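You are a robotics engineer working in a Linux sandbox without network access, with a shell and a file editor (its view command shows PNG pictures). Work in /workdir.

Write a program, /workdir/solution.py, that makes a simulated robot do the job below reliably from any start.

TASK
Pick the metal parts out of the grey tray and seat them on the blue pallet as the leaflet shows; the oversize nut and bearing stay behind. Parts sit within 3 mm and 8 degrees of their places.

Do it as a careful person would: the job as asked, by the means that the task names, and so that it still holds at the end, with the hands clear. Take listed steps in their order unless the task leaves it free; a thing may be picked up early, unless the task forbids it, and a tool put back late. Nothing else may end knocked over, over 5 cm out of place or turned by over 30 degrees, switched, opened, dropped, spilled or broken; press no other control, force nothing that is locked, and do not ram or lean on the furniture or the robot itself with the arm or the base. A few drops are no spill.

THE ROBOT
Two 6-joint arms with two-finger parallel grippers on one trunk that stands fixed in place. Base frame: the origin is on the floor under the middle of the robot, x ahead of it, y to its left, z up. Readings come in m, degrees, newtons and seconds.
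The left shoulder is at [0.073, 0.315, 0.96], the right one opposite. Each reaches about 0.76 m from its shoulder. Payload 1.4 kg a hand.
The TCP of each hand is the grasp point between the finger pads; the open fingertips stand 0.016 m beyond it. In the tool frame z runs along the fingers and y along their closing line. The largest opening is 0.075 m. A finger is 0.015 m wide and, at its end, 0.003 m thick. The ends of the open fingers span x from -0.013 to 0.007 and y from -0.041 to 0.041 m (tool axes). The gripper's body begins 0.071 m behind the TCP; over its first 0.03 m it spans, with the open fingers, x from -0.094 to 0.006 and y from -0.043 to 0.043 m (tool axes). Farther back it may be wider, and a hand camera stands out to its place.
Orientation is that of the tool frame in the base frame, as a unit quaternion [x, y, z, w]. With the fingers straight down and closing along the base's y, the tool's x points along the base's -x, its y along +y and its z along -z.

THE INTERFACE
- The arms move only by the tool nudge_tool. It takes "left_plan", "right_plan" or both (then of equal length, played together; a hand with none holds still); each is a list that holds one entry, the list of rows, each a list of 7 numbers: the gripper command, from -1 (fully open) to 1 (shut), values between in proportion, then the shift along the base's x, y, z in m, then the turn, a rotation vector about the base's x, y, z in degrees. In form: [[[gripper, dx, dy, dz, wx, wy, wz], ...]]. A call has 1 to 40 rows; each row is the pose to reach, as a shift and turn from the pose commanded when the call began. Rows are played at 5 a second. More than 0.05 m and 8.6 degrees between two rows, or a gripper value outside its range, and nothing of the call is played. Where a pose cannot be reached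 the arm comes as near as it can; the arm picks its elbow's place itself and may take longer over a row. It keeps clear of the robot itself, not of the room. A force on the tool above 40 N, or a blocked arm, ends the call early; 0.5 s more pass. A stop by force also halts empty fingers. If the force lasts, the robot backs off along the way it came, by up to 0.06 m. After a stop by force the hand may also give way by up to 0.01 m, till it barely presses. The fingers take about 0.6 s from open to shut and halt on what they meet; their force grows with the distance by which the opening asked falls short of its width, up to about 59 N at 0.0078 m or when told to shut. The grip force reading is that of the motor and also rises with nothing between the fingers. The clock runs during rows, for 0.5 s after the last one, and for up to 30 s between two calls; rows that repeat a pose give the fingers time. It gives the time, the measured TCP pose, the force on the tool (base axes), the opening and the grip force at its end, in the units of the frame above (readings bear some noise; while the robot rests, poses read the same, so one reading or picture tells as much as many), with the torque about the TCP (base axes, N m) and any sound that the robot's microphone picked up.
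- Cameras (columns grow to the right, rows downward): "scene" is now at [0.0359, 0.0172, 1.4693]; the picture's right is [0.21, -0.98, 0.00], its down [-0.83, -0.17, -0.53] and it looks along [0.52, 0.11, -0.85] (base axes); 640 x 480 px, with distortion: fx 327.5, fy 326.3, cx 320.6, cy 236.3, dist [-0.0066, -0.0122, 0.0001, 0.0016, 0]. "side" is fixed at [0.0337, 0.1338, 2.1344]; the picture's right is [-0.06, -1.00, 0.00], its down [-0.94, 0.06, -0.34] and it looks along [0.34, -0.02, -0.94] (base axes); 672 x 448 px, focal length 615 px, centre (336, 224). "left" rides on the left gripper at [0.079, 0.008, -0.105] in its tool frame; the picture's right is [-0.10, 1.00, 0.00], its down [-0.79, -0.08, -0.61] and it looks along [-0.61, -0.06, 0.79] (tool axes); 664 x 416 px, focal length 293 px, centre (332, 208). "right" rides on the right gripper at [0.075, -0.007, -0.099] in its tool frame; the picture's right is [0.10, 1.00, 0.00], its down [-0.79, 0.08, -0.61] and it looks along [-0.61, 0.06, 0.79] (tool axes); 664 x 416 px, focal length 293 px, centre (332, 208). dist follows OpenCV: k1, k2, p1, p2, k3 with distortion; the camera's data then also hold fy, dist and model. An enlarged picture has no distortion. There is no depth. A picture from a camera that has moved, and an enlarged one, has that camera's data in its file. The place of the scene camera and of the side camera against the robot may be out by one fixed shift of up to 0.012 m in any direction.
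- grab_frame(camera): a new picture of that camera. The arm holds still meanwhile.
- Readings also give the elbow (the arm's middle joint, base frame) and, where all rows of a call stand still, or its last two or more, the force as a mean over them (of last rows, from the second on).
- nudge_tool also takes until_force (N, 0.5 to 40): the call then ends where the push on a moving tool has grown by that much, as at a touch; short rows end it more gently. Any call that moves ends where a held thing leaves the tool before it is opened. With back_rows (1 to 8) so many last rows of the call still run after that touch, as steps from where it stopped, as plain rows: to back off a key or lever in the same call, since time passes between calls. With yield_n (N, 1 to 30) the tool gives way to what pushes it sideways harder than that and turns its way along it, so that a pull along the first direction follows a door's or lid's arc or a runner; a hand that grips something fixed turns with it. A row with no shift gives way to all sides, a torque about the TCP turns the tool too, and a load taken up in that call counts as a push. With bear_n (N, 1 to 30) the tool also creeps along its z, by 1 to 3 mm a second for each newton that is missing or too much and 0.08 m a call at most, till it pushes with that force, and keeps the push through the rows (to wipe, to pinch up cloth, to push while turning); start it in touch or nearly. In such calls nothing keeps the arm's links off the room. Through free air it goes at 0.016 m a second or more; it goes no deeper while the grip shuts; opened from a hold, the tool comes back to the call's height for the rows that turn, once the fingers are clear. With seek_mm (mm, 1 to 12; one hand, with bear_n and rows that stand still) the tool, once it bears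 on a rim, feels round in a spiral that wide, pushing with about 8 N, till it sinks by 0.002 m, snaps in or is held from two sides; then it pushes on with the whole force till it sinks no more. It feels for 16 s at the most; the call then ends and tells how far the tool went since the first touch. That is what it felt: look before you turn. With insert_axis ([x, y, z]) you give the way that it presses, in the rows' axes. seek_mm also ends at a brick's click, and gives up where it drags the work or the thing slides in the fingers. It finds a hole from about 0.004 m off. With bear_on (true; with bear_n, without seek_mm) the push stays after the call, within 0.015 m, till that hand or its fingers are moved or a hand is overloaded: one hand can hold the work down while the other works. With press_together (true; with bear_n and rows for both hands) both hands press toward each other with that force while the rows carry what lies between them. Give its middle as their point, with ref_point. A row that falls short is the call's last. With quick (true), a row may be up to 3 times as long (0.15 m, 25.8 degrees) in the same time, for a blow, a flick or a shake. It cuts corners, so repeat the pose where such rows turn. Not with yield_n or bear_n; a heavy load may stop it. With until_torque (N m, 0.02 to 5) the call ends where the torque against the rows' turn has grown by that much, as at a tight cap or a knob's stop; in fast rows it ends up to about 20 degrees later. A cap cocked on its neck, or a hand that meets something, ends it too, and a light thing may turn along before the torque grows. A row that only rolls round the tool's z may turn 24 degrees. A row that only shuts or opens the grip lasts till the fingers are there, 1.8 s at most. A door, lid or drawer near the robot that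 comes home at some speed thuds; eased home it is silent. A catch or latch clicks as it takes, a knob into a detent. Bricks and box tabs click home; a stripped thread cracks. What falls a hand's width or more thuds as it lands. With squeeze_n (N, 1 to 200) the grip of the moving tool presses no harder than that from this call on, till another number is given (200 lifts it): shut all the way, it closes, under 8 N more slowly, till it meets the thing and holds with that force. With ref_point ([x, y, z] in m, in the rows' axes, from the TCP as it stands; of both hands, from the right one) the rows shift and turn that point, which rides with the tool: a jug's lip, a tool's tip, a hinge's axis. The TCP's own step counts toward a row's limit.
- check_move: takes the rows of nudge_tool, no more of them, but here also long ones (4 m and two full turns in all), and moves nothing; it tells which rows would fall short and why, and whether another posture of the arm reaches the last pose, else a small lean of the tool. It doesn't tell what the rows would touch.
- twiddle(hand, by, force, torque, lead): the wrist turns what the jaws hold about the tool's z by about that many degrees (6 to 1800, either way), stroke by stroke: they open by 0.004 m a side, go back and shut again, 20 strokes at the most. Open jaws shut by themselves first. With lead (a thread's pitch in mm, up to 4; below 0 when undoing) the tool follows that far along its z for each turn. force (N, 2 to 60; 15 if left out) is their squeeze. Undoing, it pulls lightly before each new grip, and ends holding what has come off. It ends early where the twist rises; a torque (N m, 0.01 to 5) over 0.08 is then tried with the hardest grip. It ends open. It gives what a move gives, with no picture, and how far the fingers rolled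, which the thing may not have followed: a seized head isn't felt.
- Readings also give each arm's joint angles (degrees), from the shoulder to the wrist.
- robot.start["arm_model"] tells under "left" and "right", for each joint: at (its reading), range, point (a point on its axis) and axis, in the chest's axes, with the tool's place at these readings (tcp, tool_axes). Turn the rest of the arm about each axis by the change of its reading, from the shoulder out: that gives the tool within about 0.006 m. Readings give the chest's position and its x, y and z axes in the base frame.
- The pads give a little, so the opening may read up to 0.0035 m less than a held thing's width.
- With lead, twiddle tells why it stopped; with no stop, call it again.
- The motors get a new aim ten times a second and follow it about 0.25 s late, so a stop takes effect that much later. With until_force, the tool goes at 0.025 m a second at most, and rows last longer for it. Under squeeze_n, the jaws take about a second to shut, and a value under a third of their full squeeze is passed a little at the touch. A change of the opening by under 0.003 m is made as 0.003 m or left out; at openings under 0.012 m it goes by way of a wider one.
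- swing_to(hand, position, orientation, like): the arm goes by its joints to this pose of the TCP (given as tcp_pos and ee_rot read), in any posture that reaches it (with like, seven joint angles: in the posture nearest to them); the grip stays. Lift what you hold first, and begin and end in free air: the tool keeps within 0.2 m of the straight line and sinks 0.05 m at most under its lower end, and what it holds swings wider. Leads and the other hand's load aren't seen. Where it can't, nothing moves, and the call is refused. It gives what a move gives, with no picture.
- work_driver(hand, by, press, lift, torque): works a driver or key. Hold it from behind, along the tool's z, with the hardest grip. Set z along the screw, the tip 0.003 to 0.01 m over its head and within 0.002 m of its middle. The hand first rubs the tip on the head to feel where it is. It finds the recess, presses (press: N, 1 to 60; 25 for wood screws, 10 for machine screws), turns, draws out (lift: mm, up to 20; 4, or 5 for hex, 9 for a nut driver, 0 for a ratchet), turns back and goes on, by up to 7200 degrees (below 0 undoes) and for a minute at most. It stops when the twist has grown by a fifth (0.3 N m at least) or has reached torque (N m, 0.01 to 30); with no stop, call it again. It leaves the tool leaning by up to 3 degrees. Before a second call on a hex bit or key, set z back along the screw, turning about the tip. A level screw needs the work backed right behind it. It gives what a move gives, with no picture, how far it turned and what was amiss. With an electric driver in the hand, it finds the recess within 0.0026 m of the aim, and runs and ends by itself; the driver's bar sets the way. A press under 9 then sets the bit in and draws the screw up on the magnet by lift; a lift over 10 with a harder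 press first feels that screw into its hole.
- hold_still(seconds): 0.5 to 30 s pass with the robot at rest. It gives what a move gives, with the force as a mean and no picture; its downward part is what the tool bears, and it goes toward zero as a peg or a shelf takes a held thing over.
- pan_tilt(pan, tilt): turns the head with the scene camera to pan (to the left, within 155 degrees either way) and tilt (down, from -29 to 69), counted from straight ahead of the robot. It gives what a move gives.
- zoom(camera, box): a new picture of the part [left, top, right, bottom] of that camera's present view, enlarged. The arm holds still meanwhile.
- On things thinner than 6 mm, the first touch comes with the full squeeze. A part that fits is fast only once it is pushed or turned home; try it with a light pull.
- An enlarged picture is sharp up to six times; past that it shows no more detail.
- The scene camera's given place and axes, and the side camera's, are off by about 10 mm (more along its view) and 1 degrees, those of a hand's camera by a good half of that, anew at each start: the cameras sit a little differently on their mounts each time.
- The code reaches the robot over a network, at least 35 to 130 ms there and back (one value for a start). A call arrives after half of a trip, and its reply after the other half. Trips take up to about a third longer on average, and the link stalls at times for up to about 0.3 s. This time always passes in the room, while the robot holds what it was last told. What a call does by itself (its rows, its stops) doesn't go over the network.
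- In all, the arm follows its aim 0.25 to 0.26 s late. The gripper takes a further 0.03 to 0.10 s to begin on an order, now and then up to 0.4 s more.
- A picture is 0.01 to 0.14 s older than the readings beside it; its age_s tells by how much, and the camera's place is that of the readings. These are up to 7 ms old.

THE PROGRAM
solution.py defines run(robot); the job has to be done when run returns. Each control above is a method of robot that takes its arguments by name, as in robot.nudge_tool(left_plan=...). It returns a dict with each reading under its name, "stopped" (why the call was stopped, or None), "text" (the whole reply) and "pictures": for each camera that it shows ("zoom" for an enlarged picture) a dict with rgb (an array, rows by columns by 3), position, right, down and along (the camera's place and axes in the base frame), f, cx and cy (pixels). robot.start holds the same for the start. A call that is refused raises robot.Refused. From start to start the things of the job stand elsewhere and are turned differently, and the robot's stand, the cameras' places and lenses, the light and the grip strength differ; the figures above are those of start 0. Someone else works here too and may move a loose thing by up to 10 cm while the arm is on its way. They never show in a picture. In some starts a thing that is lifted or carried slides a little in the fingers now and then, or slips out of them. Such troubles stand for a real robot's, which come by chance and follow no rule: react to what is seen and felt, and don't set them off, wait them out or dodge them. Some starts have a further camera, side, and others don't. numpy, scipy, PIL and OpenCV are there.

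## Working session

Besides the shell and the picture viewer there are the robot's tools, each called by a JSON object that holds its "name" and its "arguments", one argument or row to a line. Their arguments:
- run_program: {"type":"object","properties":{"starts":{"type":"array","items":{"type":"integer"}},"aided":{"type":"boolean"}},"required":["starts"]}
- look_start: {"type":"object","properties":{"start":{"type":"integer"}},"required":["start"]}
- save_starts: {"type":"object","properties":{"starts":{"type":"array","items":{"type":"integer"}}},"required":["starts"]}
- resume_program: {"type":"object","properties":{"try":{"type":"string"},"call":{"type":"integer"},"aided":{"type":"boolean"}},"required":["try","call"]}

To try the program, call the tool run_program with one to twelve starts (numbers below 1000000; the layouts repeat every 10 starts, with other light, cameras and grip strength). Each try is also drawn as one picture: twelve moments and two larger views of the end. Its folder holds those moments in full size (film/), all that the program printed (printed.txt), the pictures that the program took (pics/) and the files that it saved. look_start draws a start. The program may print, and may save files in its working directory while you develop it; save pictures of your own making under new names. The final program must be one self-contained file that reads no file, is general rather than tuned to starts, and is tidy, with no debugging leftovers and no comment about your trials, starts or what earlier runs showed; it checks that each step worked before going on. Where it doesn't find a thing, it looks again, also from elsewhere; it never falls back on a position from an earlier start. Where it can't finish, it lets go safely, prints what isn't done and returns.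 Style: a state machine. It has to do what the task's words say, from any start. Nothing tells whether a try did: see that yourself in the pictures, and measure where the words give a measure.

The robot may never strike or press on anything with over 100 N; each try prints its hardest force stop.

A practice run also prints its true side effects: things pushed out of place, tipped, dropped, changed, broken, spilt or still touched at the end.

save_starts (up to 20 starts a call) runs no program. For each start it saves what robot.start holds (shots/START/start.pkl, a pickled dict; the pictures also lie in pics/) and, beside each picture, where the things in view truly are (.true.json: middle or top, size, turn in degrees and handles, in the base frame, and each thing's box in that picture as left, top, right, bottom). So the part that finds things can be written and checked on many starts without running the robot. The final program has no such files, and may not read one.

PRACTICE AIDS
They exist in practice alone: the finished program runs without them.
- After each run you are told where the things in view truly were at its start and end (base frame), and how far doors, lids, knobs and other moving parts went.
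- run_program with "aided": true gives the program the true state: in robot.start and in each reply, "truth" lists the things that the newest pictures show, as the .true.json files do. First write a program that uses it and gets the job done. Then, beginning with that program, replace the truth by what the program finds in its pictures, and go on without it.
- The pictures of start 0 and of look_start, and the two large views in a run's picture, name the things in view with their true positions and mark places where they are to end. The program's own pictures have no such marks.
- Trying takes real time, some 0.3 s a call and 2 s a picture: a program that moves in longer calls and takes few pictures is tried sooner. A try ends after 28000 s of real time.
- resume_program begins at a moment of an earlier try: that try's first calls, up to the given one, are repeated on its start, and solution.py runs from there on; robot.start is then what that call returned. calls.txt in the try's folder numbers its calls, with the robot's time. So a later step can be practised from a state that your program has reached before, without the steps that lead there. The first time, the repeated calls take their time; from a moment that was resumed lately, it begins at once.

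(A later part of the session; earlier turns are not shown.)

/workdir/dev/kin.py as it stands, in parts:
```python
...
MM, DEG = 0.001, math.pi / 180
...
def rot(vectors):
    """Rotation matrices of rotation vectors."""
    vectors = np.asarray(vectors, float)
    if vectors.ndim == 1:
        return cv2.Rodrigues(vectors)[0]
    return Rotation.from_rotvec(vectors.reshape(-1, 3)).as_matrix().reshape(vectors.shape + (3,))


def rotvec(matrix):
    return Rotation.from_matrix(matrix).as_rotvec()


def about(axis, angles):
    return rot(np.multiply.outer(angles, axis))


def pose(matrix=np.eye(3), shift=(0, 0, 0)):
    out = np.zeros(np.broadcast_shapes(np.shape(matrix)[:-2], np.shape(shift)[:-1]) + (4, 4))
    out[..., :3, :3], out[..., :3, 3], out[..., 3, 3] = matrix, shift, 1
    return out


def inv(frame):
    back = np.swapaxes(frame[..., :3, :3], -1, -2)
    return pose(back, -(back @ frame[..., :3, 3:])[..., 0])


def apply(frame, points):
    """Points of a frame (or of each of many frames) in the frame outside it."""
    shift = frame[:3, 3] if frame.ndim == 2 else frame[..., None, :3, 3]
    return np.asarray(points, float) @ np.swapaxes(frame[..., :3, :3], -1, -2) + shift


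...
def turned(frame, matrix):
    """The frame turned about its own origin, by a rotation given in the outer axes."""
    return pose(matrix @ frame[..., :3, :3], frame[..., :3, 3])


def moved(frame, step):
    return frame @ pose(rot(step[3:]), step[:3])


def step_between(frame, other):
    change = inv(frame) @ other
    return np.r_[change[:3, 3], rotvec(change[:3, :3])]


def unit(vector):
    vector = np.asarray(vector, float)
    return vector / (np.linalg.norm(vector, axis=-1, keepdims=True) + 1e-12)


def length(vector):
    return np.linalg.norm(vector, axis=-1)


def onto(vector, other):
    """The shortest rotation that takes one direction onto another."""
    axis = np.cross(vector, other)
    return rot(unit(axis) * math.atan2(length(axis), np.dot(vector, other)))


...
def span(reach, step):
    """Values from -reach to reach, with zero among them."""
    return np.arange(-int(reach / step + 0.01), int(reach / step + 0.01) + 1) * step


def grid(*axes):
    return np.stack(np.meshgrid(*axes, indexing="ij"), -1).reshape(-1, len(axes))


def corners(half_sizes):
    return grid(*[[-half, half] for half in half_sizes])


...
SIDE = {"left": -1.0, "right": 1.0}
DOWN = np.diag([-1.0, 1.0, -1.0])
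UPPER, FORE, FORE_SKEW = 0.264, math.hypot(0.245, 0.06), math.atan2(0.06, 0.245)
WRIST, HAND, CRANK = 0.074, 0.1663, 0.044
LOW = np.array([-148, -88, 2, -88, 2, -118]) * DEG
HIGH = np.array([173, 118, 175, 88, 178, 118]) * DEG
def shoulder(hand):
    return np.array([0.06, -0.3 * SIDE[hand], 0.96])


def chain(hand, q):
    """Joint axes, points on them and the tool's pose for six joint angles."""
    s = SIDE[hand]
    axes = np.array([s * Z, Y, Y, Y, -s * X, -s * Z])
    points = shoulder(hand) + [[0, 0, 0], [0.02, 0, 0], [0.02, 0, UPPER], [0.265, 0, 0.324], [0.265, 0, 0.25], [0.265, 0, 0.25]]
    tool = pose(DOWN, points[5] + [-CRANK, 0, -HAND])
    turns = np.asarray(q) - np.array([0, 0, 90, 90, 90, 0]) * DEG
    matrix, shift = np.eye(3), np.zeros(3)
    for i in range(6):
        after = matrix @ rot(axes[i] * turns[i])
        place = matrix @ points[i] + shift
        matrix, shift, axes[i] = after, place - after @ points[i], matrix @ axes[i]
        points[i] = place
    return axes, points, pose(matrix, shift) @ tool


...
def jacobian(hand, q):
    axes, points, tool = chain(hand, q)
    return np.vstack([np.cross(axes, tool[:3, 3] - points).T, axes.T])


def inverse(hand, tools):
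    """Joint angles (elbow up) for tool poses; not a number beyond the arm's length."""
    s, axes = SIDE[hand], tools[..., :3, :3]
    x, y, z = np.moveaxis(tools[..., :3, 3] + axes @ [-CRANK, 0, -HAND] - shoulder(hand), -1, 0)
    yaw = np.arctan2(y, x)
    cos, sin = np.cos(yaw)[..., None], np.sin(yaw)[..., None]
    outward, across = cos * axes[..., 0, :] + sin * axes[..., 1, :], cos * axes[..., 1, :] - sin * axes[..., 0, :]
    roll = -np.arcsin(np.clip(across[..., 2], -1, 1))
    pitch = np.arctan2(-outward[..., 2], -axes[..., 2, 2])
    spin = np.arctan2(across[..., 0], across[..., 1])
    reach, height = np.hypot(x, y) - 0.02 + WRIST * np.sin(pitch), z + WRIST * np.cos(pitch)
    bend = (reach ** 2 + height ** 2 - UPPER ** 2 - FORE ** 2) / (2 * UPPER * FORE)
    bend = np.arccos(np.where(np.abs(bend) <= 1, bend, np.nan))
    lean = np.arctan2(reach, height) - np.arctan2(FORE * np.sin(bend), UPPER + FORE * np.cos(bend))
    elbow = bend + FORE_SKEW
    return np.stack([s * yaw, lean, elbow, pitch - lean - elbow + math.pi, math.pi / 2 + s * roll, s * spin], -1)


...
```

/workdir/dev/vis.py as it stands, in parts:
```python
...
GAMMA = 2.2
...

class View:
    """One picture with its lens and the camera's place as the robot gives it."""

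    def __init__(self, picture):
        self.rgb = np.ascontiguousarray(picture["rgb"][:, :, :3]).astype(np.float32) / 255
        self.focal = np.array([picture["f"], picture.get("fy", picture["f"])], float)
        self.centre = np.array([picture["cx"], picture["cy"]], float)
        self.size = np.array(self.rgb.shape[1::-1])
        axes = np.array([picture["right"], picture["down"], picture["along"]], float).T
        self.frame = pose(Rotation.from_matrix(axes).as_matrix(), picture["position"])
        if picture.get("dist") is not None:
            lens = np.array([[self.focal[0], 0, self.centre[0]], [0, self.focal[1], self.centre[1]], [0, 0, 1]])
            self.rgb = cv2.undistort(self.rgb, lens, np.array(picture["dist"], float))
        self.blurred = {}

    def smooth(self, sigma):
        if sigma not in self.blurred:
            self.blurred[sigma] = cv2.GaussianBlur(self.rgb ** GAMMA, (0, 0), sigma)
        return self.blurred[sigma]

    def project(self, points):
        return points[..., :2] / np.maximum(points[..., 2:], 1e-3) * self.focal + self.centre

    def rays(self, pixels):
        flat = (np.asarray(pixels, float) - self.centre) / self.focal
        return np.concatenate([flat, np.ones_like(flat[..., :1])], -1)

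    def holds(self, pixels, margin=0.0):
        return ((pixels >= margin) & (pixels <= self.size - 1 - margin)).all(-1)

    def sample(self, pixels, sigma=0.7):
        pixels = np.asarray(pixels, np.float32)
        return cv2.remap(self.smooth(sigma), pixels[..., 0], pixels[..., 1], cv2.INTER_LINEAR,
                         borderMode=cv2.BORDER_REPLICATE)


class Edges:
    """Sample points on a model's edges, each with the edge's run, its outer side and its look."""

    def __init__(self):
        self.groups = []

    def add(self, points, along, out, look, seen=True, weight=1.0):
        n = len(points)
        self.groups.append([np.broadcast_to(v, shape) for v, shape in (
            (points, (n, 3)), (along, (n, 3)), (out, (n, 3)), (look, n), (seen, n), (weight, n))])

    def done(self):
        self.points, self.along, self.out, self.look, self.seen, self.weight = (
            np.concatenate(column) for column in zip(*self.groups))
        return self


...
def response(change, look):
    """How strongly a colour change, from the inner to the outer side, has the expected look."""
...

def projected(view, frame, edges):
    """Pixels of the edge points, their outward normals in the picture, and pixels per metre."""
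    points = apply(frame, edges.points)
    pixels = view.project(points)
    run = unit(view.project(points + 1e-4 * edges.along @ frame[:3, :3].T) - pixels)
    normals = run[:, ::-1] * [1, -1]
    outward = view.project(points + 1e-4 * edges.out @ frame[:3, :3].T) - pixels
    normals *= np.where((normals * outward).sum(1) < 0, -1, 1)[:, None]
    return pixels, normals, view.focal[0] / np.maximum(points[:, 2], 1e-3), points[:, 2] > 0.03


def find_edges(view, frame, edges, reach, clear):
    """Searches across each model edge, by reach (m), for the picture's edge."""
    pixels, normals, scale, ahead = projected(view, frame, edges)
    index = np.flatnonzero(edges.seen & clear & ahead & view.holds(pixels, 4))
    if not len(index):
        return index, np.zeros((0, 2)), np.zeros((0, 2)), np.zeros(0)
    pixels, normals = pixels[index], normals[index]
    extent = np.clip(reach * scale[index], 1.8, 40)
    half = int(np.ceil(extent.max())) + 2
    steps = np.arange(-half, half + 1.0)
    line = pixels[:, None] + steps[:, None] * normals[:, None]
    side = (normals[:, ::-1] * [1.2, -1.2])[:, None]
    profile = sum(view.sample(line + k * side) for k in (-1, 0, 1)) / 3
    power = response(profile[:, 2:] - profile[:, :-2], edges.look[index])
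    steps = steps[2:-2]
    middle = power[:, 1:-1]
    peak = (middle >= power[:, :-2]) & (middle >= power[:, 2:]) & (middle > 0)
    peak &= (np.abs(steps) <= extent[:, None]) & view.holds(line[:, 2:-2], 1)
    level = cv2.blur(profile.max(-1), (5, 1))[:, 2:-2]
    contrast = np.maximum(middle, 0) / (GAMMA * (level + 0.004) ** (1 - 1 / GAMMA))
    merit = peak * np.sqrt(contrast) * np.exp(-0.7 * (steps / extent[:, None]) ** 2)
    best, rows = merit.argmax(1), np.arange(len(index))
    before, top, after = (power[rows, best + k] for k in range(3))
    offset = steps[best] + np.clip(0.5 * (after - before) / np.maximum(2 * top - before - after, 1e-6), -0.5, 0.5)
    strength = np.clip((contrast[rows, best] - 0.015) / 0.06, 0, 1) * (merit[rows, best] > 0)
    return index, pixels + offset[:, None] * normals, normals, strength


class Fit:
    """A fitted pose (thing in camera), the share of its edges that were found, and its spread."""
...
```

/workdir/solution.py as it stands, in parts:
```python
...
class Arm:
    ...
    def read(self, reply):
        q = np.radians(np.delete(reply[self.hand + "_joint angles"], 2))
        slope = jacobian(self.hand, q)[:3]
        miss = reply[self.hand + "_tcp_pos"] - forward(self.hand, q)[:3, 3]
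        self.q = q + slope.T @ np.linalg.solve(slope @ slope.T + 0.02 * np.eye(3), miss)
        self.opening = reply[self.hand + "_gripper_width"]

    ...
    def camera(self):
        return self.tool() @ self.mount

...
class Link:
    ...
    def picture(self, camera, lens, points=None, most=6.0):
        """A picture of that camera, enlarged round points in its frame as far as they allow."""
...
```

View /tmp/a.png

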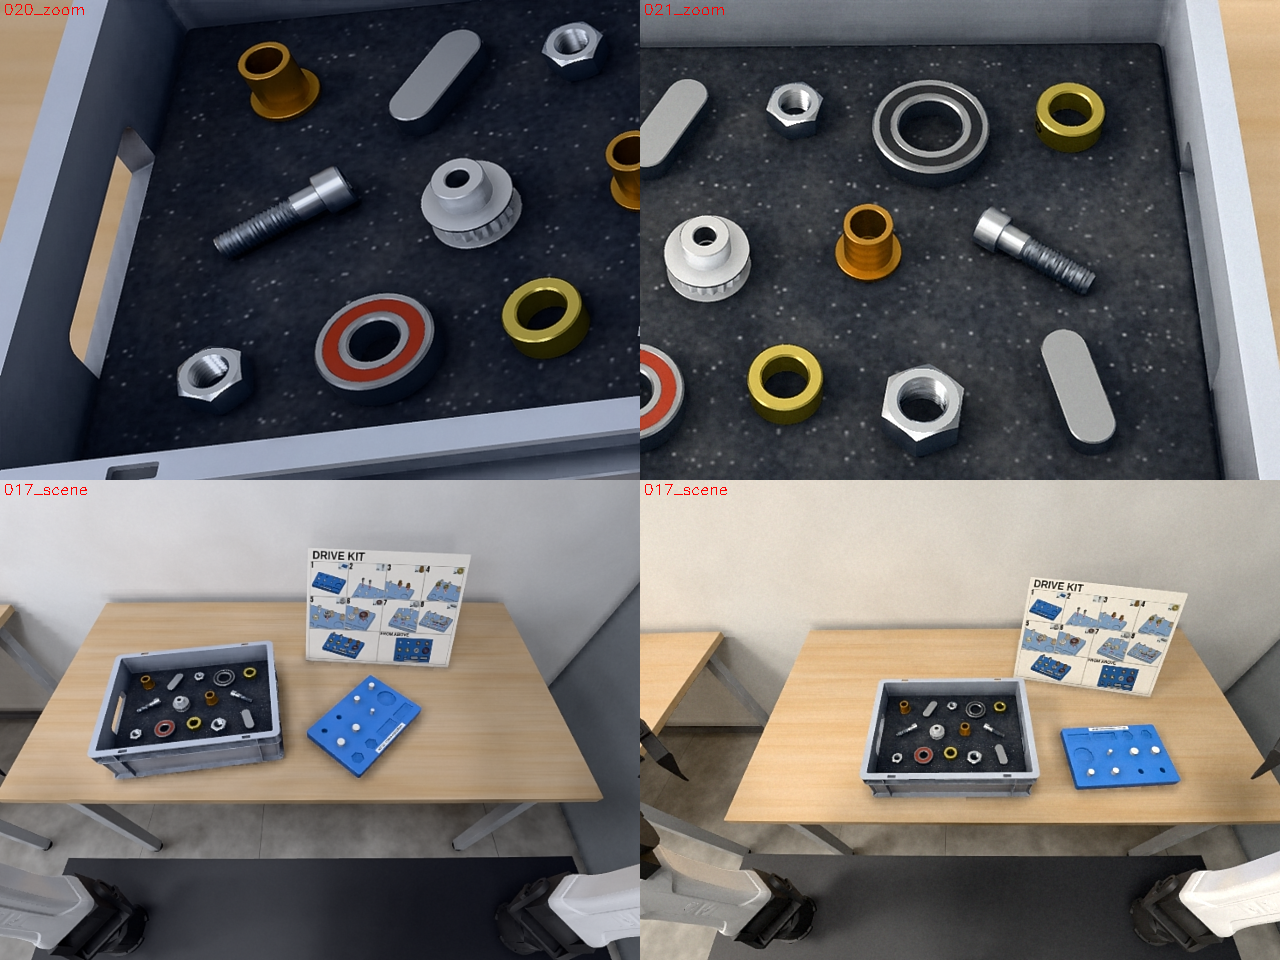

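```bash
cd /workdir/dev; mkdir -p old2; cp *.py old2/; python - <<'EOF'
s=open('vis.py').read()
a=s.index('class View:'); b=s.index('class Edges:')
s=s[:a]+'''class View:
    """One picture with its lens, the camera's pose, and a test for what the camera's own hand hides."""

    def __init__(self, picture):
        self.rgb = np.ascontiguousarray(picture["rgb"][:, :, :3]).astype(np.float32) / 255
        self.focal = np.array([picture["f"], picture.get("fy", picture["f"])], float)
        self.centre = np.array([picture["cx"], picture["cy"]], float)
        self.size = np.array(self.rgb.shape[1::-1])
        axes = np.array([picture["right"], picture["down"], picture["along"]], float).T
        self.frame = pose(Rotation.from_matrix(axes).as_matrix(), picture["position"])
        if picture.get("dist") is not None:
            lens = np.array([[self.focal[0], 0, self.centre[0]], [0, self.focal[1], self.centre[1]], [0, 0, 1]])
            self.rgb = cv2.undistort(self.rgb, lens, np.array(picture["dist"], float))
        self.blurred = {}
        self.hides = lambda points: np.zeros(len(points), bool)

    def smooth(self, sigma):
        if sigma not in self.blurred:
            self.blurred[sigma] = cv2.GaussianBlur(self.rgb ** GAMMA, (0, 0), sigma)
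        return self.blurred[sigma]

    def inside(self, points):
        return (points - self.frame[:3, 3]) @ self.frame[:3, :3]

    def pixels(self, points):
        points = self.inside(points)
        return points[..., :2] / np.maximum(points[..., 2:], 1e-3) * self.focal + self.centre

    def scale(self, points):
        """Pixels per metre at these points."""
        return self.focal[0] / np.maximum(self.inside(points)[..., 2], 0.02)

    def rays(self, pixels):
        flat = (np.asarray(pixels, float) - self.centre) / self.focal
        return np.concatenate([flat, np.ones_like(flat[..., :1])], -1)

    def on_plane(self, pixels, height):
        """Where the pixels' rays meet the level plane at that height."""
        rays = self.rays(pixels) @ self.frame[:3, :3].T
        return self.frame[:3, 3] + rays * (height - self.frame[2, 3]) / np.minimum(rays[..., 2:], -1e-3)

    def holds(self, pixels, margin=0.0):
        return ((pixels >= margin) & (pixels <= self.size - 1 - margin)).all(-1)

    def sample(self, pixels, sigma=0.7):
        pixels = np.asarray(pixels, np.float32)
        return cv2.remap(self.smooth(sigma), pixels[..., 0], pixels[..., 1], cv2.INTER_LINEAR,
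                         borderMode=cv2.BORDER_REPLICATE)

    def silhouette(self, points, margin=0.0):
        """A mask of what the points' convex hull covers, widened by a margin (m)."""
        mask = np.zeros(self.rgb.shape[:2], np.uint8)
        outline = cv2.convexHull(np.round(np.clip(self.pixels(points), -4000, 4000) * 8).astype(np.int32))
        cv2.fillConvexPoly(mask, outline, 1, cv2.LINE_8, 3)
        if margin:
            cv2.polylines(mask, [outline], True, 1, 2 * round(margin * self.scale(points.mean(0))) + 1, cv2.LINE_8, 3)
        return mask.astype(bool)


'''+s[b:]
a=s.index('def projected(')
s=s[:a]+'''def projected(view, frame, edges):
    """The edge points in the room and in the picture, and their outward normals in the picture."""
    points = apply(frame, edges.points)
    pixels = view.pixels(points)
    run = unit(view.pixels(points + 1e-4 * edges.along @ frame[:3, :3].T) - pixels)
    normals = run[:, ::-1] * [1, -1]
    outward = view.pixels(points + 1e-4 * edges.out @ frame[:3, :3].T) - pixels
    return points, pixels, normals * np.where((normals * outward).sum(1) < 0, -1, 1)[:, None]


def edges_in_sight(model, view, frame):
    edges = model.edges(apply(inv(frame), view.frame[:3, 3]))
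    points = apply(frame, edges.points)
    edges.seen = edges.seen & (view.inside(points)[:, 2] > 0.03) & ~view.hides(points)
    return edges


def find_edges(view, frame, edges, reach):
    """Searches across each model edge, by reach (m), for the picture's edge."""
    points, pixels, normals = projected(view, frame, edges)
    index = np.flatnonzero(edges.seen & view.holds(pixels, 4))
    if not len(index):
        return index, np.zeros((0, 2)), np.zeros((0, 2)), np.zeros(0)
    pixels, normals = pixels[index], normals[index]
    extent = np.clip(reach * view.scale(points[index]), 1.8, 40)
    half = int(np.ceil(extent.max())) + 2
    steps = np.arange(-half, half + 1.0)
    line = pixels[:, None] + steps[:, None] * normals[:, None]
    side = (normals[:, ::-1] * [1.2, -1.2])[:, None]
    profile = sum(view.sample(line + k * side) for k in (-1, 0, 1)) / 3
    power = response(profile[:, 2:] - profile[:, :-2], edges.look[index])
    steps = steps[2:-2]
    middle = power[:, 1:-1]
    peak = (middle >= power[:, :-2]) & (middle >= power[:, 2:]) & (middle > 0)
    peak &= (np.abs(steps) <= extent[:, None]) & view.holds(line[:, 2:-2], 1)
    level = cv2.blur(profile.max(-1), (5, 1))[:, 2:-2]
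    contrast = np.maximum(middle, 0) / (GAMMA * (level + 0.004) ** (1 - 1 / GAMMA))
    merit = peak * np.sqrt(contrast) * np.exp(-0.7 * (steps / extent[:, None]) ** 2)
    best, rows = merit.argmax(1), np.arange(len(index))
    before, top, after = (power[rows, best + k] for k in range(3))
    offset = steps[best] + np.clip(0.5 * (after - before) / np.maximum(2 * top - before - after, 1e-6), -0.5, 0.5)
    strength = np.clip((contrast[rows, best] - 0.015) / 0.06, 0, 1) * (merit[rows, best] > 0)
    return index, pixels + offset[:, None] * normals, normals, strength


class Fit:
    """A fitted pose, the share and the count of its edge points that were found, and its covariance."""

    def __init__(self, frame, share=0.0, count=0, covariance=None):
        self.frame, self.share, self.count, self.covariance = frame, share, count, covariance


def fit_edges(model, view, frame, covariance, reaches, prior=None):
    """Moves a model's pose until its edges lie on those of the picture, searching ever less far (reaches, mm).

    covariance: how far the pose may lie from the prior, along and about the model's axes.
    """
    prior = frame if prior is None else prior
    stiffness = np.linalg.inv(covariance)
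    result = Fit(frame)
    for reach in np.array(reaches) * MM:
        edges = edges_in_sight(model, view, frame)
        index, pixels, normals, strength = find_edges(view, frame, edges, reach)
        if (strength > 0).sum() < 6:
            return Fit(frame)
        points, weight, targets = edges.points[index], edges.weight[index], view.rays(pixels)[:, :2]
        for _ in range(4):
            inside = view.inside(apply(frame, points))
            depth = inside[:, 2]
            flat = inside[:, :2] / depth[:, None]
            miss = ((flat - targets) * normals).sum(1) * depth
            pull = np.c_[normals, -(normals * flat).sum(1)] @ view.frame[:3, :3].T @ frame[:3, :3]
            rows = np.c_[pull, np.cross(points, pull)]
            noise = np.hypot(0.5 * depth / view.focal[0], 0.12 * MM)
            width = np.maximum(noise * 1.5, reach * 0.3)
            trust = strength * weight / (1 + (miss / width) ** 2) ** 2 / np.maximum(noise, reach * 0.2) ** 2 / 3
            information = rows.T @ (rows * trust[:, None]) + stiffness
            slope = rows.T @ (trust * miss) + stiffness @ step_between(prior, frame)
            frame = moved(frame, -np.linalg.solve(information, slope))
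        good = strength * (np.abs(miss) < 2.5 * noise)
        result = Fit(frame, (good * weight).sum() / weight.sum(), good.sum(), np.linalg.inv(information))
    return result


def rank(model, view, frames, blur):
    """Scores many poses, all like the middle one, by the contrast across the model's edges, blurred by blur (m)."""
    frame = frames[len(frames) // 2]
    edges = edges_in_sight(model, view, frame)
    index = np.flatnonzero(edges.seen)
    index = index[::max(1, len(index) // 150)]
    if not len(index):
        return np.zeros(len(frames))
    normals = projected(view, frame, edges)[2][index]
    sigma = max(0.7, round(2 * blur * view.scale(frame[:3, 3])) / 2)
    pixels = np.clip(view.pixels(apply(frames, edges.points[index])), -100, 2000)
    inner, outer = (view.sample(pixels + k * sigma * normals, sigma) ** (1 / GAMMA) for k in (-1, 1))
    contrast = response((outer - inner).transpose(1, 0, 2), edges.look[index]).T
    return (np.tanh(np.maximum(contrast, 0) / 0.15) * view.holds(pixels) * edges.weight[index]).mean(1)


def distinct(frames, scores, count, apart, radius):
    """The best poses that differ by more than apart, judged at the origin and at radius from it."""
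    marks = apply(frames, radius * np.array([0 * X, X, Z]))
    scores, chosen = scores.copy(), []
    while len(chosen) < count and scores.max() > 0:
        best = scores.argmax()
        chosen.append(frames[best])
        scores[length(marks - marks[best]).max(1) < apart] = 0
    return chosen


def search(model, view, frame, centre, reach, step, turns=(0.0,), count=1):
    """The likeliest poses of a thing shifted over its ground and turned about centre."""
    shifts = pose(shift=grid(span(reach, step), span(reach, step), [0]) + centre)
    frames = [shifts @ pose(rot(turn * Z)) @ pose(shift=-centre) @ frame for turn in turns]
    scores = [rank(model, view, group, step / 2) for group in frames]
    return distinct(np.concatenate(frames), np.concatenate(scores), count, 2.2 * step, 0.02)


def spread(up, slide, sink, turn, tip):
    """The covariance of a pose: across and along the direction up (in its own frame), about it and off it."""
    upward = np.outer(up, up)
    covariance = np.zeros((6, 6))
    covariance[:3, :3] = slide ** 2 * (np.eye(3) - upward) + sink ** 2 * upward
    covariance[3:, 3:] = tip ** 2 * (np.eye(3) - upward) + turn ** 2 * upward
    return covariance
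'''
open('vis.py','w').write(s)
EOF
cat > arm.py <<'EOF'

# ---------------------------------------------------------------- the arms

TIP = np.array([0.005, 0.0, 0.016])
FULL_OPENING = 0.075
PARK = np.array([-52, 2, 92, 80, 90, 0]) * DEG
FRICTION = np.array([0.27, 0.45, 0.32, 0.27, 0.28, 0.25]) * DEG
PLAY = np.array([0.05, 0.1, 0.1, 0.1, 0.1, 0.1]) * DEG
ERROR_SPREAD = np.repeat([0.04, 0.02, 0.025, 0.02, 0.012], [6, 4, 3, 2, 3])


def finger_back(z):
    """The tool's x of a finger's slanted edge at the tool's z."""
    return np.interp(z, [-0.054, -0.04, -0.019, 0.016], [-0.094, -0.054, -0.03, -0.005])


def finger_thickness(z):
    return np.interp(z, [-0.049, -0.011, 0.016], [0.022, 0.007, 0.003])


def loads(q):
    """Stand-ins for gravity's torque on the joints."""
    _, lean, elbow, bend, roll, _ = np.moveaxis(q, -1, 0)
    upper, fore, pitch = np.sin(lean), np.sin(lean + elbow - FORE_SKEW), lean + elbow + bend - math.pi
    hand, none = -np.sin(pitch) * np.sin(roll), 0 * lean
    return np.stack([none, upper + 0.8 * fore + 0.25 * hand - 1.3, fore + 0.3 * hand - 0.95, hand,
                     np.cos(roll) * np.cos(pitch), none], -1)


def eased(count):
    part = np.arange(1, count + 1) / count
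    return part * part * (3 - 2 * part) if count > 3 else part


def enlarged(link, camera, lens, points, most):
    """A picture of that camera, enlarged round these points as far as they allow; lens is a whole view of it."""
    if points is not None:
        pixels = np.clip(lens.pixels(points), 0, lens.size)
        half = lens.size / 2 * max(1 / most, (np.ptp(pixels, axis=0) / lens.size).max())
        if half[0] < 0.45 * lens.size[0]:
            middle = np.clip((pixels.min(0) + pixels.max(0)) / 2, half, lens.size - half)
            box = np.r_[middle - half, middle + half].round(1).tolist()
            return View(link.call("zoom", camera=camera, box=box)["pictures"]["zoom"])
    return View(link.call("grab_frame", camera=camera)["pictures"][camera])


class Arm:
    """One arm: its readings, what is known of their errors, its camera and its motion."""

    def __init__(self, link, hand):
        self.link, self.hand = link, hand
        self.read(link.robot.start)
        self.command, self.way, self.grip = self.q, np.zeros(6), -1.0
        self.lens = View(link.robot.start["pictures"][hand])
        self.mount = inv(forward(hand, self.q)) @ self.lens.frame
        self.sightings = []
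        self.adopt(np.zeros(len(ERROR_SPREAD)))

    def read(self, reply):
        q = np.radians(np.delete(reply[self.hand + "_joint angles"], 2))
        slope = jacobian(self.hand, q)[:3]
        miss = reply[self.hand + "_tcp_pos"] - forward(self.hand, q)[:3, 3]
        self.q = q + slope.T @ np.linalg.solve(slope @ slope.T + 0.02 * np.eye(3), miss)
        self.opening = reply[self.hand + "_gripper_width"]

    def adopt(self, errors):
        """Takes on these errors: the joints' offsets and sag, the base's shift and tilt, and the hand's twist."""
        self.errors, foot = errors, shoulder(self.hand)
        self.base = pose(rot([*errors[13:15], 0]), foot + errors[10:13]) @ pose(shift=-foot)
        self.twist = pose(rot(errors[15:]), TIP) @ pose(shift=-TIP)

    def drift(self, q):
        return self.errors[:6] + np.r_[0, self.errors[6:10], 0] * loads(q)

    def tool(self, q=None):
        """Where the tool truly is at these readings."""
        q = self.q if q is None else q
        return self.base @ forward(self.hand, q + self.drift(q)) @ self.twist

    def solve(self, tools, margin=0.03):
        """The readings at which the tool truly has these poses; not a number where it cannot."""
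        true = inverse(self.hand, inv(self.base) @ tools @ inv(self.twist))
        q = true - self.drift(true - self.drift(true))
        fine = ((q > LOW + margin) & (q < HIGH - margin)).all(-1) & (q[..., 2] > FORE_SKEW + 0.14 + 3 * margin)
        return np.where(fine[..., None], q, np.nan)

    def learn(self, known, view, fit):
        """Refits the arm's errors to all its sightings of things whose poses are known."""
        lever = np.eye(6)
        lever[:3, 3:] = np.cross(np.eye(3), apply(inv(fit.frame), self.tool()[:3, 3]))
        noise = 4 * fit.covariance + lever @ np.diag([0.0007 ** 2] * 3 + [0.003 ** 2] * 3) @ lever.T
        self.sightings.append((self.q, self.mount @ inv(view.frame) @ fit.frame, known,
                               np.linalg.inv(np.linalg.cholesky(noise))))
        qs, seen, knowns, weights = (np.array(column) for column in zip(*self.sightings))

        def misses(errors):
            self.adopt(errors)
            steps = step_between(self.tool(qs) @ seen, knowns)
            return np.r_[(weights @ steps[..., None]).ravel(), errors / ERROR_SPREAD]

        self.adopt(least_squares(misses, self.errors, x_scale=0.01, loss="soft_l1", f_scale=3).x)

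    def look(self, points=None, most=6.0):
        """A picture of the hand's camera: all of it, or enlarged round these points."""
        tool, opening = self.tool(), self.opening
        self.lens.frame = tool @ self.mount
        view = enlarged(self.link, self.hand, self.lens, points, most)
        view.frame, view.hides = self.lens.frame, lambda places: self.hides(apply(inv(tool), places), opening)
        return view

    def hides(self, points, opening):
        """Which points, given in the tool's frame, the fingers or the gripper's body hide from the camera."""
        eye, half, margin = self.mount[:3, 3], opening / 2, 1.2 * MM
        run = points - eye

        def crossing(axis, level):
            part = (level - eye[axis]) / np.where(np.abs(run[..., axis]) < 1e-9, 1e-9, run[..., axis])
            return (part > 0) & (part < 1), np.moveaxis(eye + part[..., None] * run, -1, 0)

        met, (x, y, z) = crossing(0, 0.007)
        hidden = met & (z < TIP[2] + margin) & (np.abs(y) > half - margin) & (np.abs(y) < half + finger_thickness(z) + margin)
        hidden |= met & (z < -0.055)
        for side in (-1, 1):
            met, (x, y, z) = crossing(1, side * (half - 0.4 * MM))
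            hidden |= met & (z < TIP[2] + margin) & (x < 0.007 + margin) & (x > finger_back(z) - margin)
        return hidden

    def send(self, commands, **options):
        """Plays joint commands as rows of tool poses; tells whether all were played."""
        steps, last = [], self.command
        for q in commands:
            gap = step_between(forward(self.hand, last), forward(self.hand, q))
            count = int(max(length(gap[:3]) / 0.044, length(gap[3:]) / 0.135)) + 1
            steps += list(np.linspace(last, q, count + 1)[1:])
            last = q
        for first in range(0, len(steps), 40):
            origin, tools = forward(self.hand, self.command), forward(self.hand, np.array(steps[first:first + 40]))
            rows = np.c_[[self.grip] * len(tools), tools[:, :3, 3] - origin[:3, 3],
                         np.degrees(rotvec(tools[:, :3, :3] @ origin[:3, :3].T))]
            if self.link.call("nudge_tool", **{self.hand + "_plan": [rows.tolist()]}, **options)["stopped"]:
                self.command, self.way = self.q, np.zeros(6)
                return False
            self.command = steps[first:first + 40][-1]
        return True

    def follow(self, path, gain=0.2, **options):
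        """Moves through joint readings, leading each joint by its friction; learns by gain from where it ends."""
        commands, last = [], self.q
        for q in path:
            moving = np.abs(q - last) > PLAY
            self.way, last = np.where(moving, np.sign(q - last), self.way), np.where(moving, q, last)
            commands.append(q + self.way * FRICTION)
        if not self.send(commands, **options):
            return False
        miss = path[-1] - self.q
        self.command = self.command - (1.0 if gain and np.abs(miss).max() > 1.5 * DEG else gain) * miss
        return True

    def swing(self, *stops, pace=0.035):
        """Moves by the joints through these readings, easing in and out; pace is the tool's step per row."""
        stops = np.array([self.q, *stops])
        tools = forward(self.hand, stops)
        gaps = step_between(tools[:-1], tools[1:])
        rows = np.max([length(gaps[:, :3]), length(gaps[:, 3:]) / 3.2, np.abs(np.diff(stops, axis=0)).max(1) / 3.7], 0) / pace
        rows = np.cumsum(np.r_[0, rows + 1e-3])
        marks = eased(int(rows[-1] * 1.2) + 2) * rows[-1]
        return self.follow(np.array([np.interp(marks, rows, column) for column in stops.T]).T)

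    def glide(self, *tools, pace=0.012, gain=0.2, **options):
        """Moves the tool in straight lines through these poses; tells whether it could."""
        path, last = [], self.tool()
        for tool in tools:
            gap = step_between(last, tool)
            parts = eased(int(max(length(gap[:3]), length(gap[3:]) / 5) / pace) + 2)
            path.append(self.solve(moved(last, np.outer(parts, gap)), 0.0))
            last = tool
        path = np.concatenate(path)
        return not np.isnan(path[-1, 0]) and self.follow(path[~np.isnan(path[:, 0])], gain, **options)

    def set_opening(self, opening, **options):
        self.grip = float(np.clip(1 - 2 * opening / FULL_OPENING, -1, 1))
        return self.send([self.command] * 2, **options)

    def find_fingertips(self):
        """Places the camera on the tool by the open fingertips: the tops of what darkens when the fingers open."""
        self.set_opening(0.01)
        shut = self.look(apply(self.tool(), TIP + corners([0.012, 0.05, 0.012])))
        self.set_opening(FULL_OPENING)
        opened = self.look(apply(self.tool(), TIP + corners([0.012, 0.05, 0.012])))
        before, after = (view.smooth(1.0).sum(-1) for view in (shut, opened))
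        before = before * np.median(after[:40] / (before[:40] + 1e-4))
        dark = cv2.morphologyEx((after < 0.55 * before).astype(np.uint8), cv2.MORPH_OPEN, np.ones((3, 3), np.uint8))
        count, labels, stats, _ = cv2.connectedComponentsWithStats(dark)
        if count < 3:
            return False
        pixels = []
        for label in 1 + np.argsort(-stats[1:, cv2.CC_STAT_AREA])[:2]:
            rows, columns = np.nonzero(labels == label)
            pixels.append([columns[rows <= rows.min() + opened.focal[0] / 130].mean(), rows.min() - 0.5])
        rays = unit(opened.rays(sorted(pixels))) @ self.mount[:3, :3].T
        tips = TIP + np.outer([-1, 1], Y) * (self.opening / 2 + 1.5 * MM)
        across = np.eye(3) - rays[:, :, None] * rays[:, None, :]
        place = np.linalg.solve(across.sum(0), (across @ tips[:, :, None]).sum(0))[:, 0]
        if length(across[0] @ (tips[0] - place)) > 1.5 * MM or length(place - self.mount[:3, 3]) > 0.035:
            return False
        self.mount = pose(self.mount[:3, :3], place)
        return True


class Head:
    """The scene camera; trim is the turn that levels it."""

    def __init__(self, link):
        self.link, self.trim = link, np.eye(4)
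        self.whole, self.closeups = None, []

    def turn(self, pan, tilt):
        self.link.call("pan_tilt", pan=pan, tilt=tilt)
        self.whole = None

    def level(self, frame):
        """Turns the picture of the room about the camera until that frame stands upright; gives the change."""
        change = turned(self.whole.frame, onto(frame[:3, 2], Z)) @ inv(self.whole.frame)
        self.trim = self.trim @ inv(self.whole.frame) @ change @ self.whole.frame
        for view in [self.whole, *self.closeups]:
            view.frame = change @ view.frame
        return change

    def look(self, points=None, most=6.0):
        view = enlarged(self.link, "scene", self.whole, points, most)
        view.frame = view.frame @ self.trim
        if points is None:
            self.whole, self.closeups = view, []
        return view

    def closeup(self, centre, radius=0.045):
        """The sharpest picture round a point, taken anew unless one since the last whole picture shows it."""
        points = centre + corners([radius, radius, 0.01])
        for view in self.closeups:
            if view.holds(view.pixels(points)).all():
                return view
        self.closeups.append(self.look(points))
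        return self.closeups[-1]


class Link:
    """The robot's calls, with the arms' readings kept up to date."""

    def __init__(self, robot):
        self.robot = robot
        self.arms = [Arm(self, hand) for hand in SIDE]
        self.head = Head(self)

    def call(self, name, **arguments):
        reply = getattr(self.robot, name)(**arguments)
        if "left_tcp_pos" in reply:
            for arm in self.arms:
                arm.read(reply)
        return reply
EOF
python - <<'EOF'
s=open('/workdir/dev/kin.py').read()
s=s.replace('''    return frame @ pose(rot(step[3:]), step[:3])''','''    return frame @ pose(rot(step[..., 3:]), step[..., :3])''')
s=s.replace('''    return np.r_[change[:3, 3], rotvec(change[:3, :3])]''','''    return np.concatenate([change[..., :3, 3], rotvec(change[..., :3, :3])], -1)''')
a=s.index('def chain('); b=s.index('def inverse(')
s=s[:a]+'''def links(hand, q):
    """The frames of the six joints and of the tool, for joint angles."""
    s, frames, frame = SIDE[hand], [], pose(shift=shoulder(hand))
    axes = (s * Z, Y, Y, Y, -s * X, -s * Z)
    steps = (0 * X, 0.02 * X, UPPER * Z, [0.245, 0, 0.06], -WRIST * Z, 0 * X)
    for axis, step, turn in zip(axes, steps, np.moveaxis(q - np.array([0, 0, 90, 90, 90, 0]) * DEG, -1, 0)):
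        frame = frame @ pose(about(axis, turn), step)
        frames.append(frame)
    return frames + [frame @ pose(DOWN, [-CRANK, 0, -HAND])]


def forward(hand, q):
    return links(hand, q)[-1]


'''+s[b:]
open('/workdir/dev/kin.py','w').write(s)
s=open('/workdir/dev/arm.py').read()
s=s.replace('''        slope = jacobian(self.hand, q)[:3]
        miss = reply[self.hand + "_tcp_pos"] - forward(self.hand, q)[:3, 3]
''','''        places = forward(self.hand, q + np.r_[np.zeros((1, 6)), 1e-5 * np.eye(6)])[:, :3, 3]
        slope, miss = (places[1:] - places[0]).T / 1e-5, reply[self.hand + "_tcp_pos"] - places[0]
''')
open('/workdir/dev/arm.py','w').write(s)
ns={}; exec(open('/workdir/dev/old2/kin.py').read(),ns); n2={}; exec(open('/workdir/dev/kin.py').read(),n2)
import numpy as np
q=np.random.default_rng(0).uniform(.2,1.3,(5,6))
for h in('left','right'): print(abs(n2['forward'](h,q)-np.array([ns['forward'](h,x) for x in q])).max(), abs(n2['forward'](h,q[0])-ns['forward'](h,q[0])).max())
EOF
grep -n "jacobian" *.py | head
```

```text
4.440892098500626e-16 0.0
4.440892098500626e-16 0.0
exp1.py:5:        qc=inverse(h,d.cmd[h]); qm=inverse(h,d.meas(h)); tau=jacobian(h,qm).T@np.r_[d.last[h+'_force'],d.last[h+'_wrist_torque']]
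t4.py:4:tau=np.array([jacobian('right',n[2]).T@np.r_[l[2]['right_force'],l[2]['right_wrist_torque']] for n,l in zip(N,L)])
t_kin.py:5:    w=max(w,abs(T-old['forward'](h,q)).max(),abs(jacobian(h,q)-old['jacobian'](h,q)).max(),abs(forward(h,inverse(h,T))-T).max())
```

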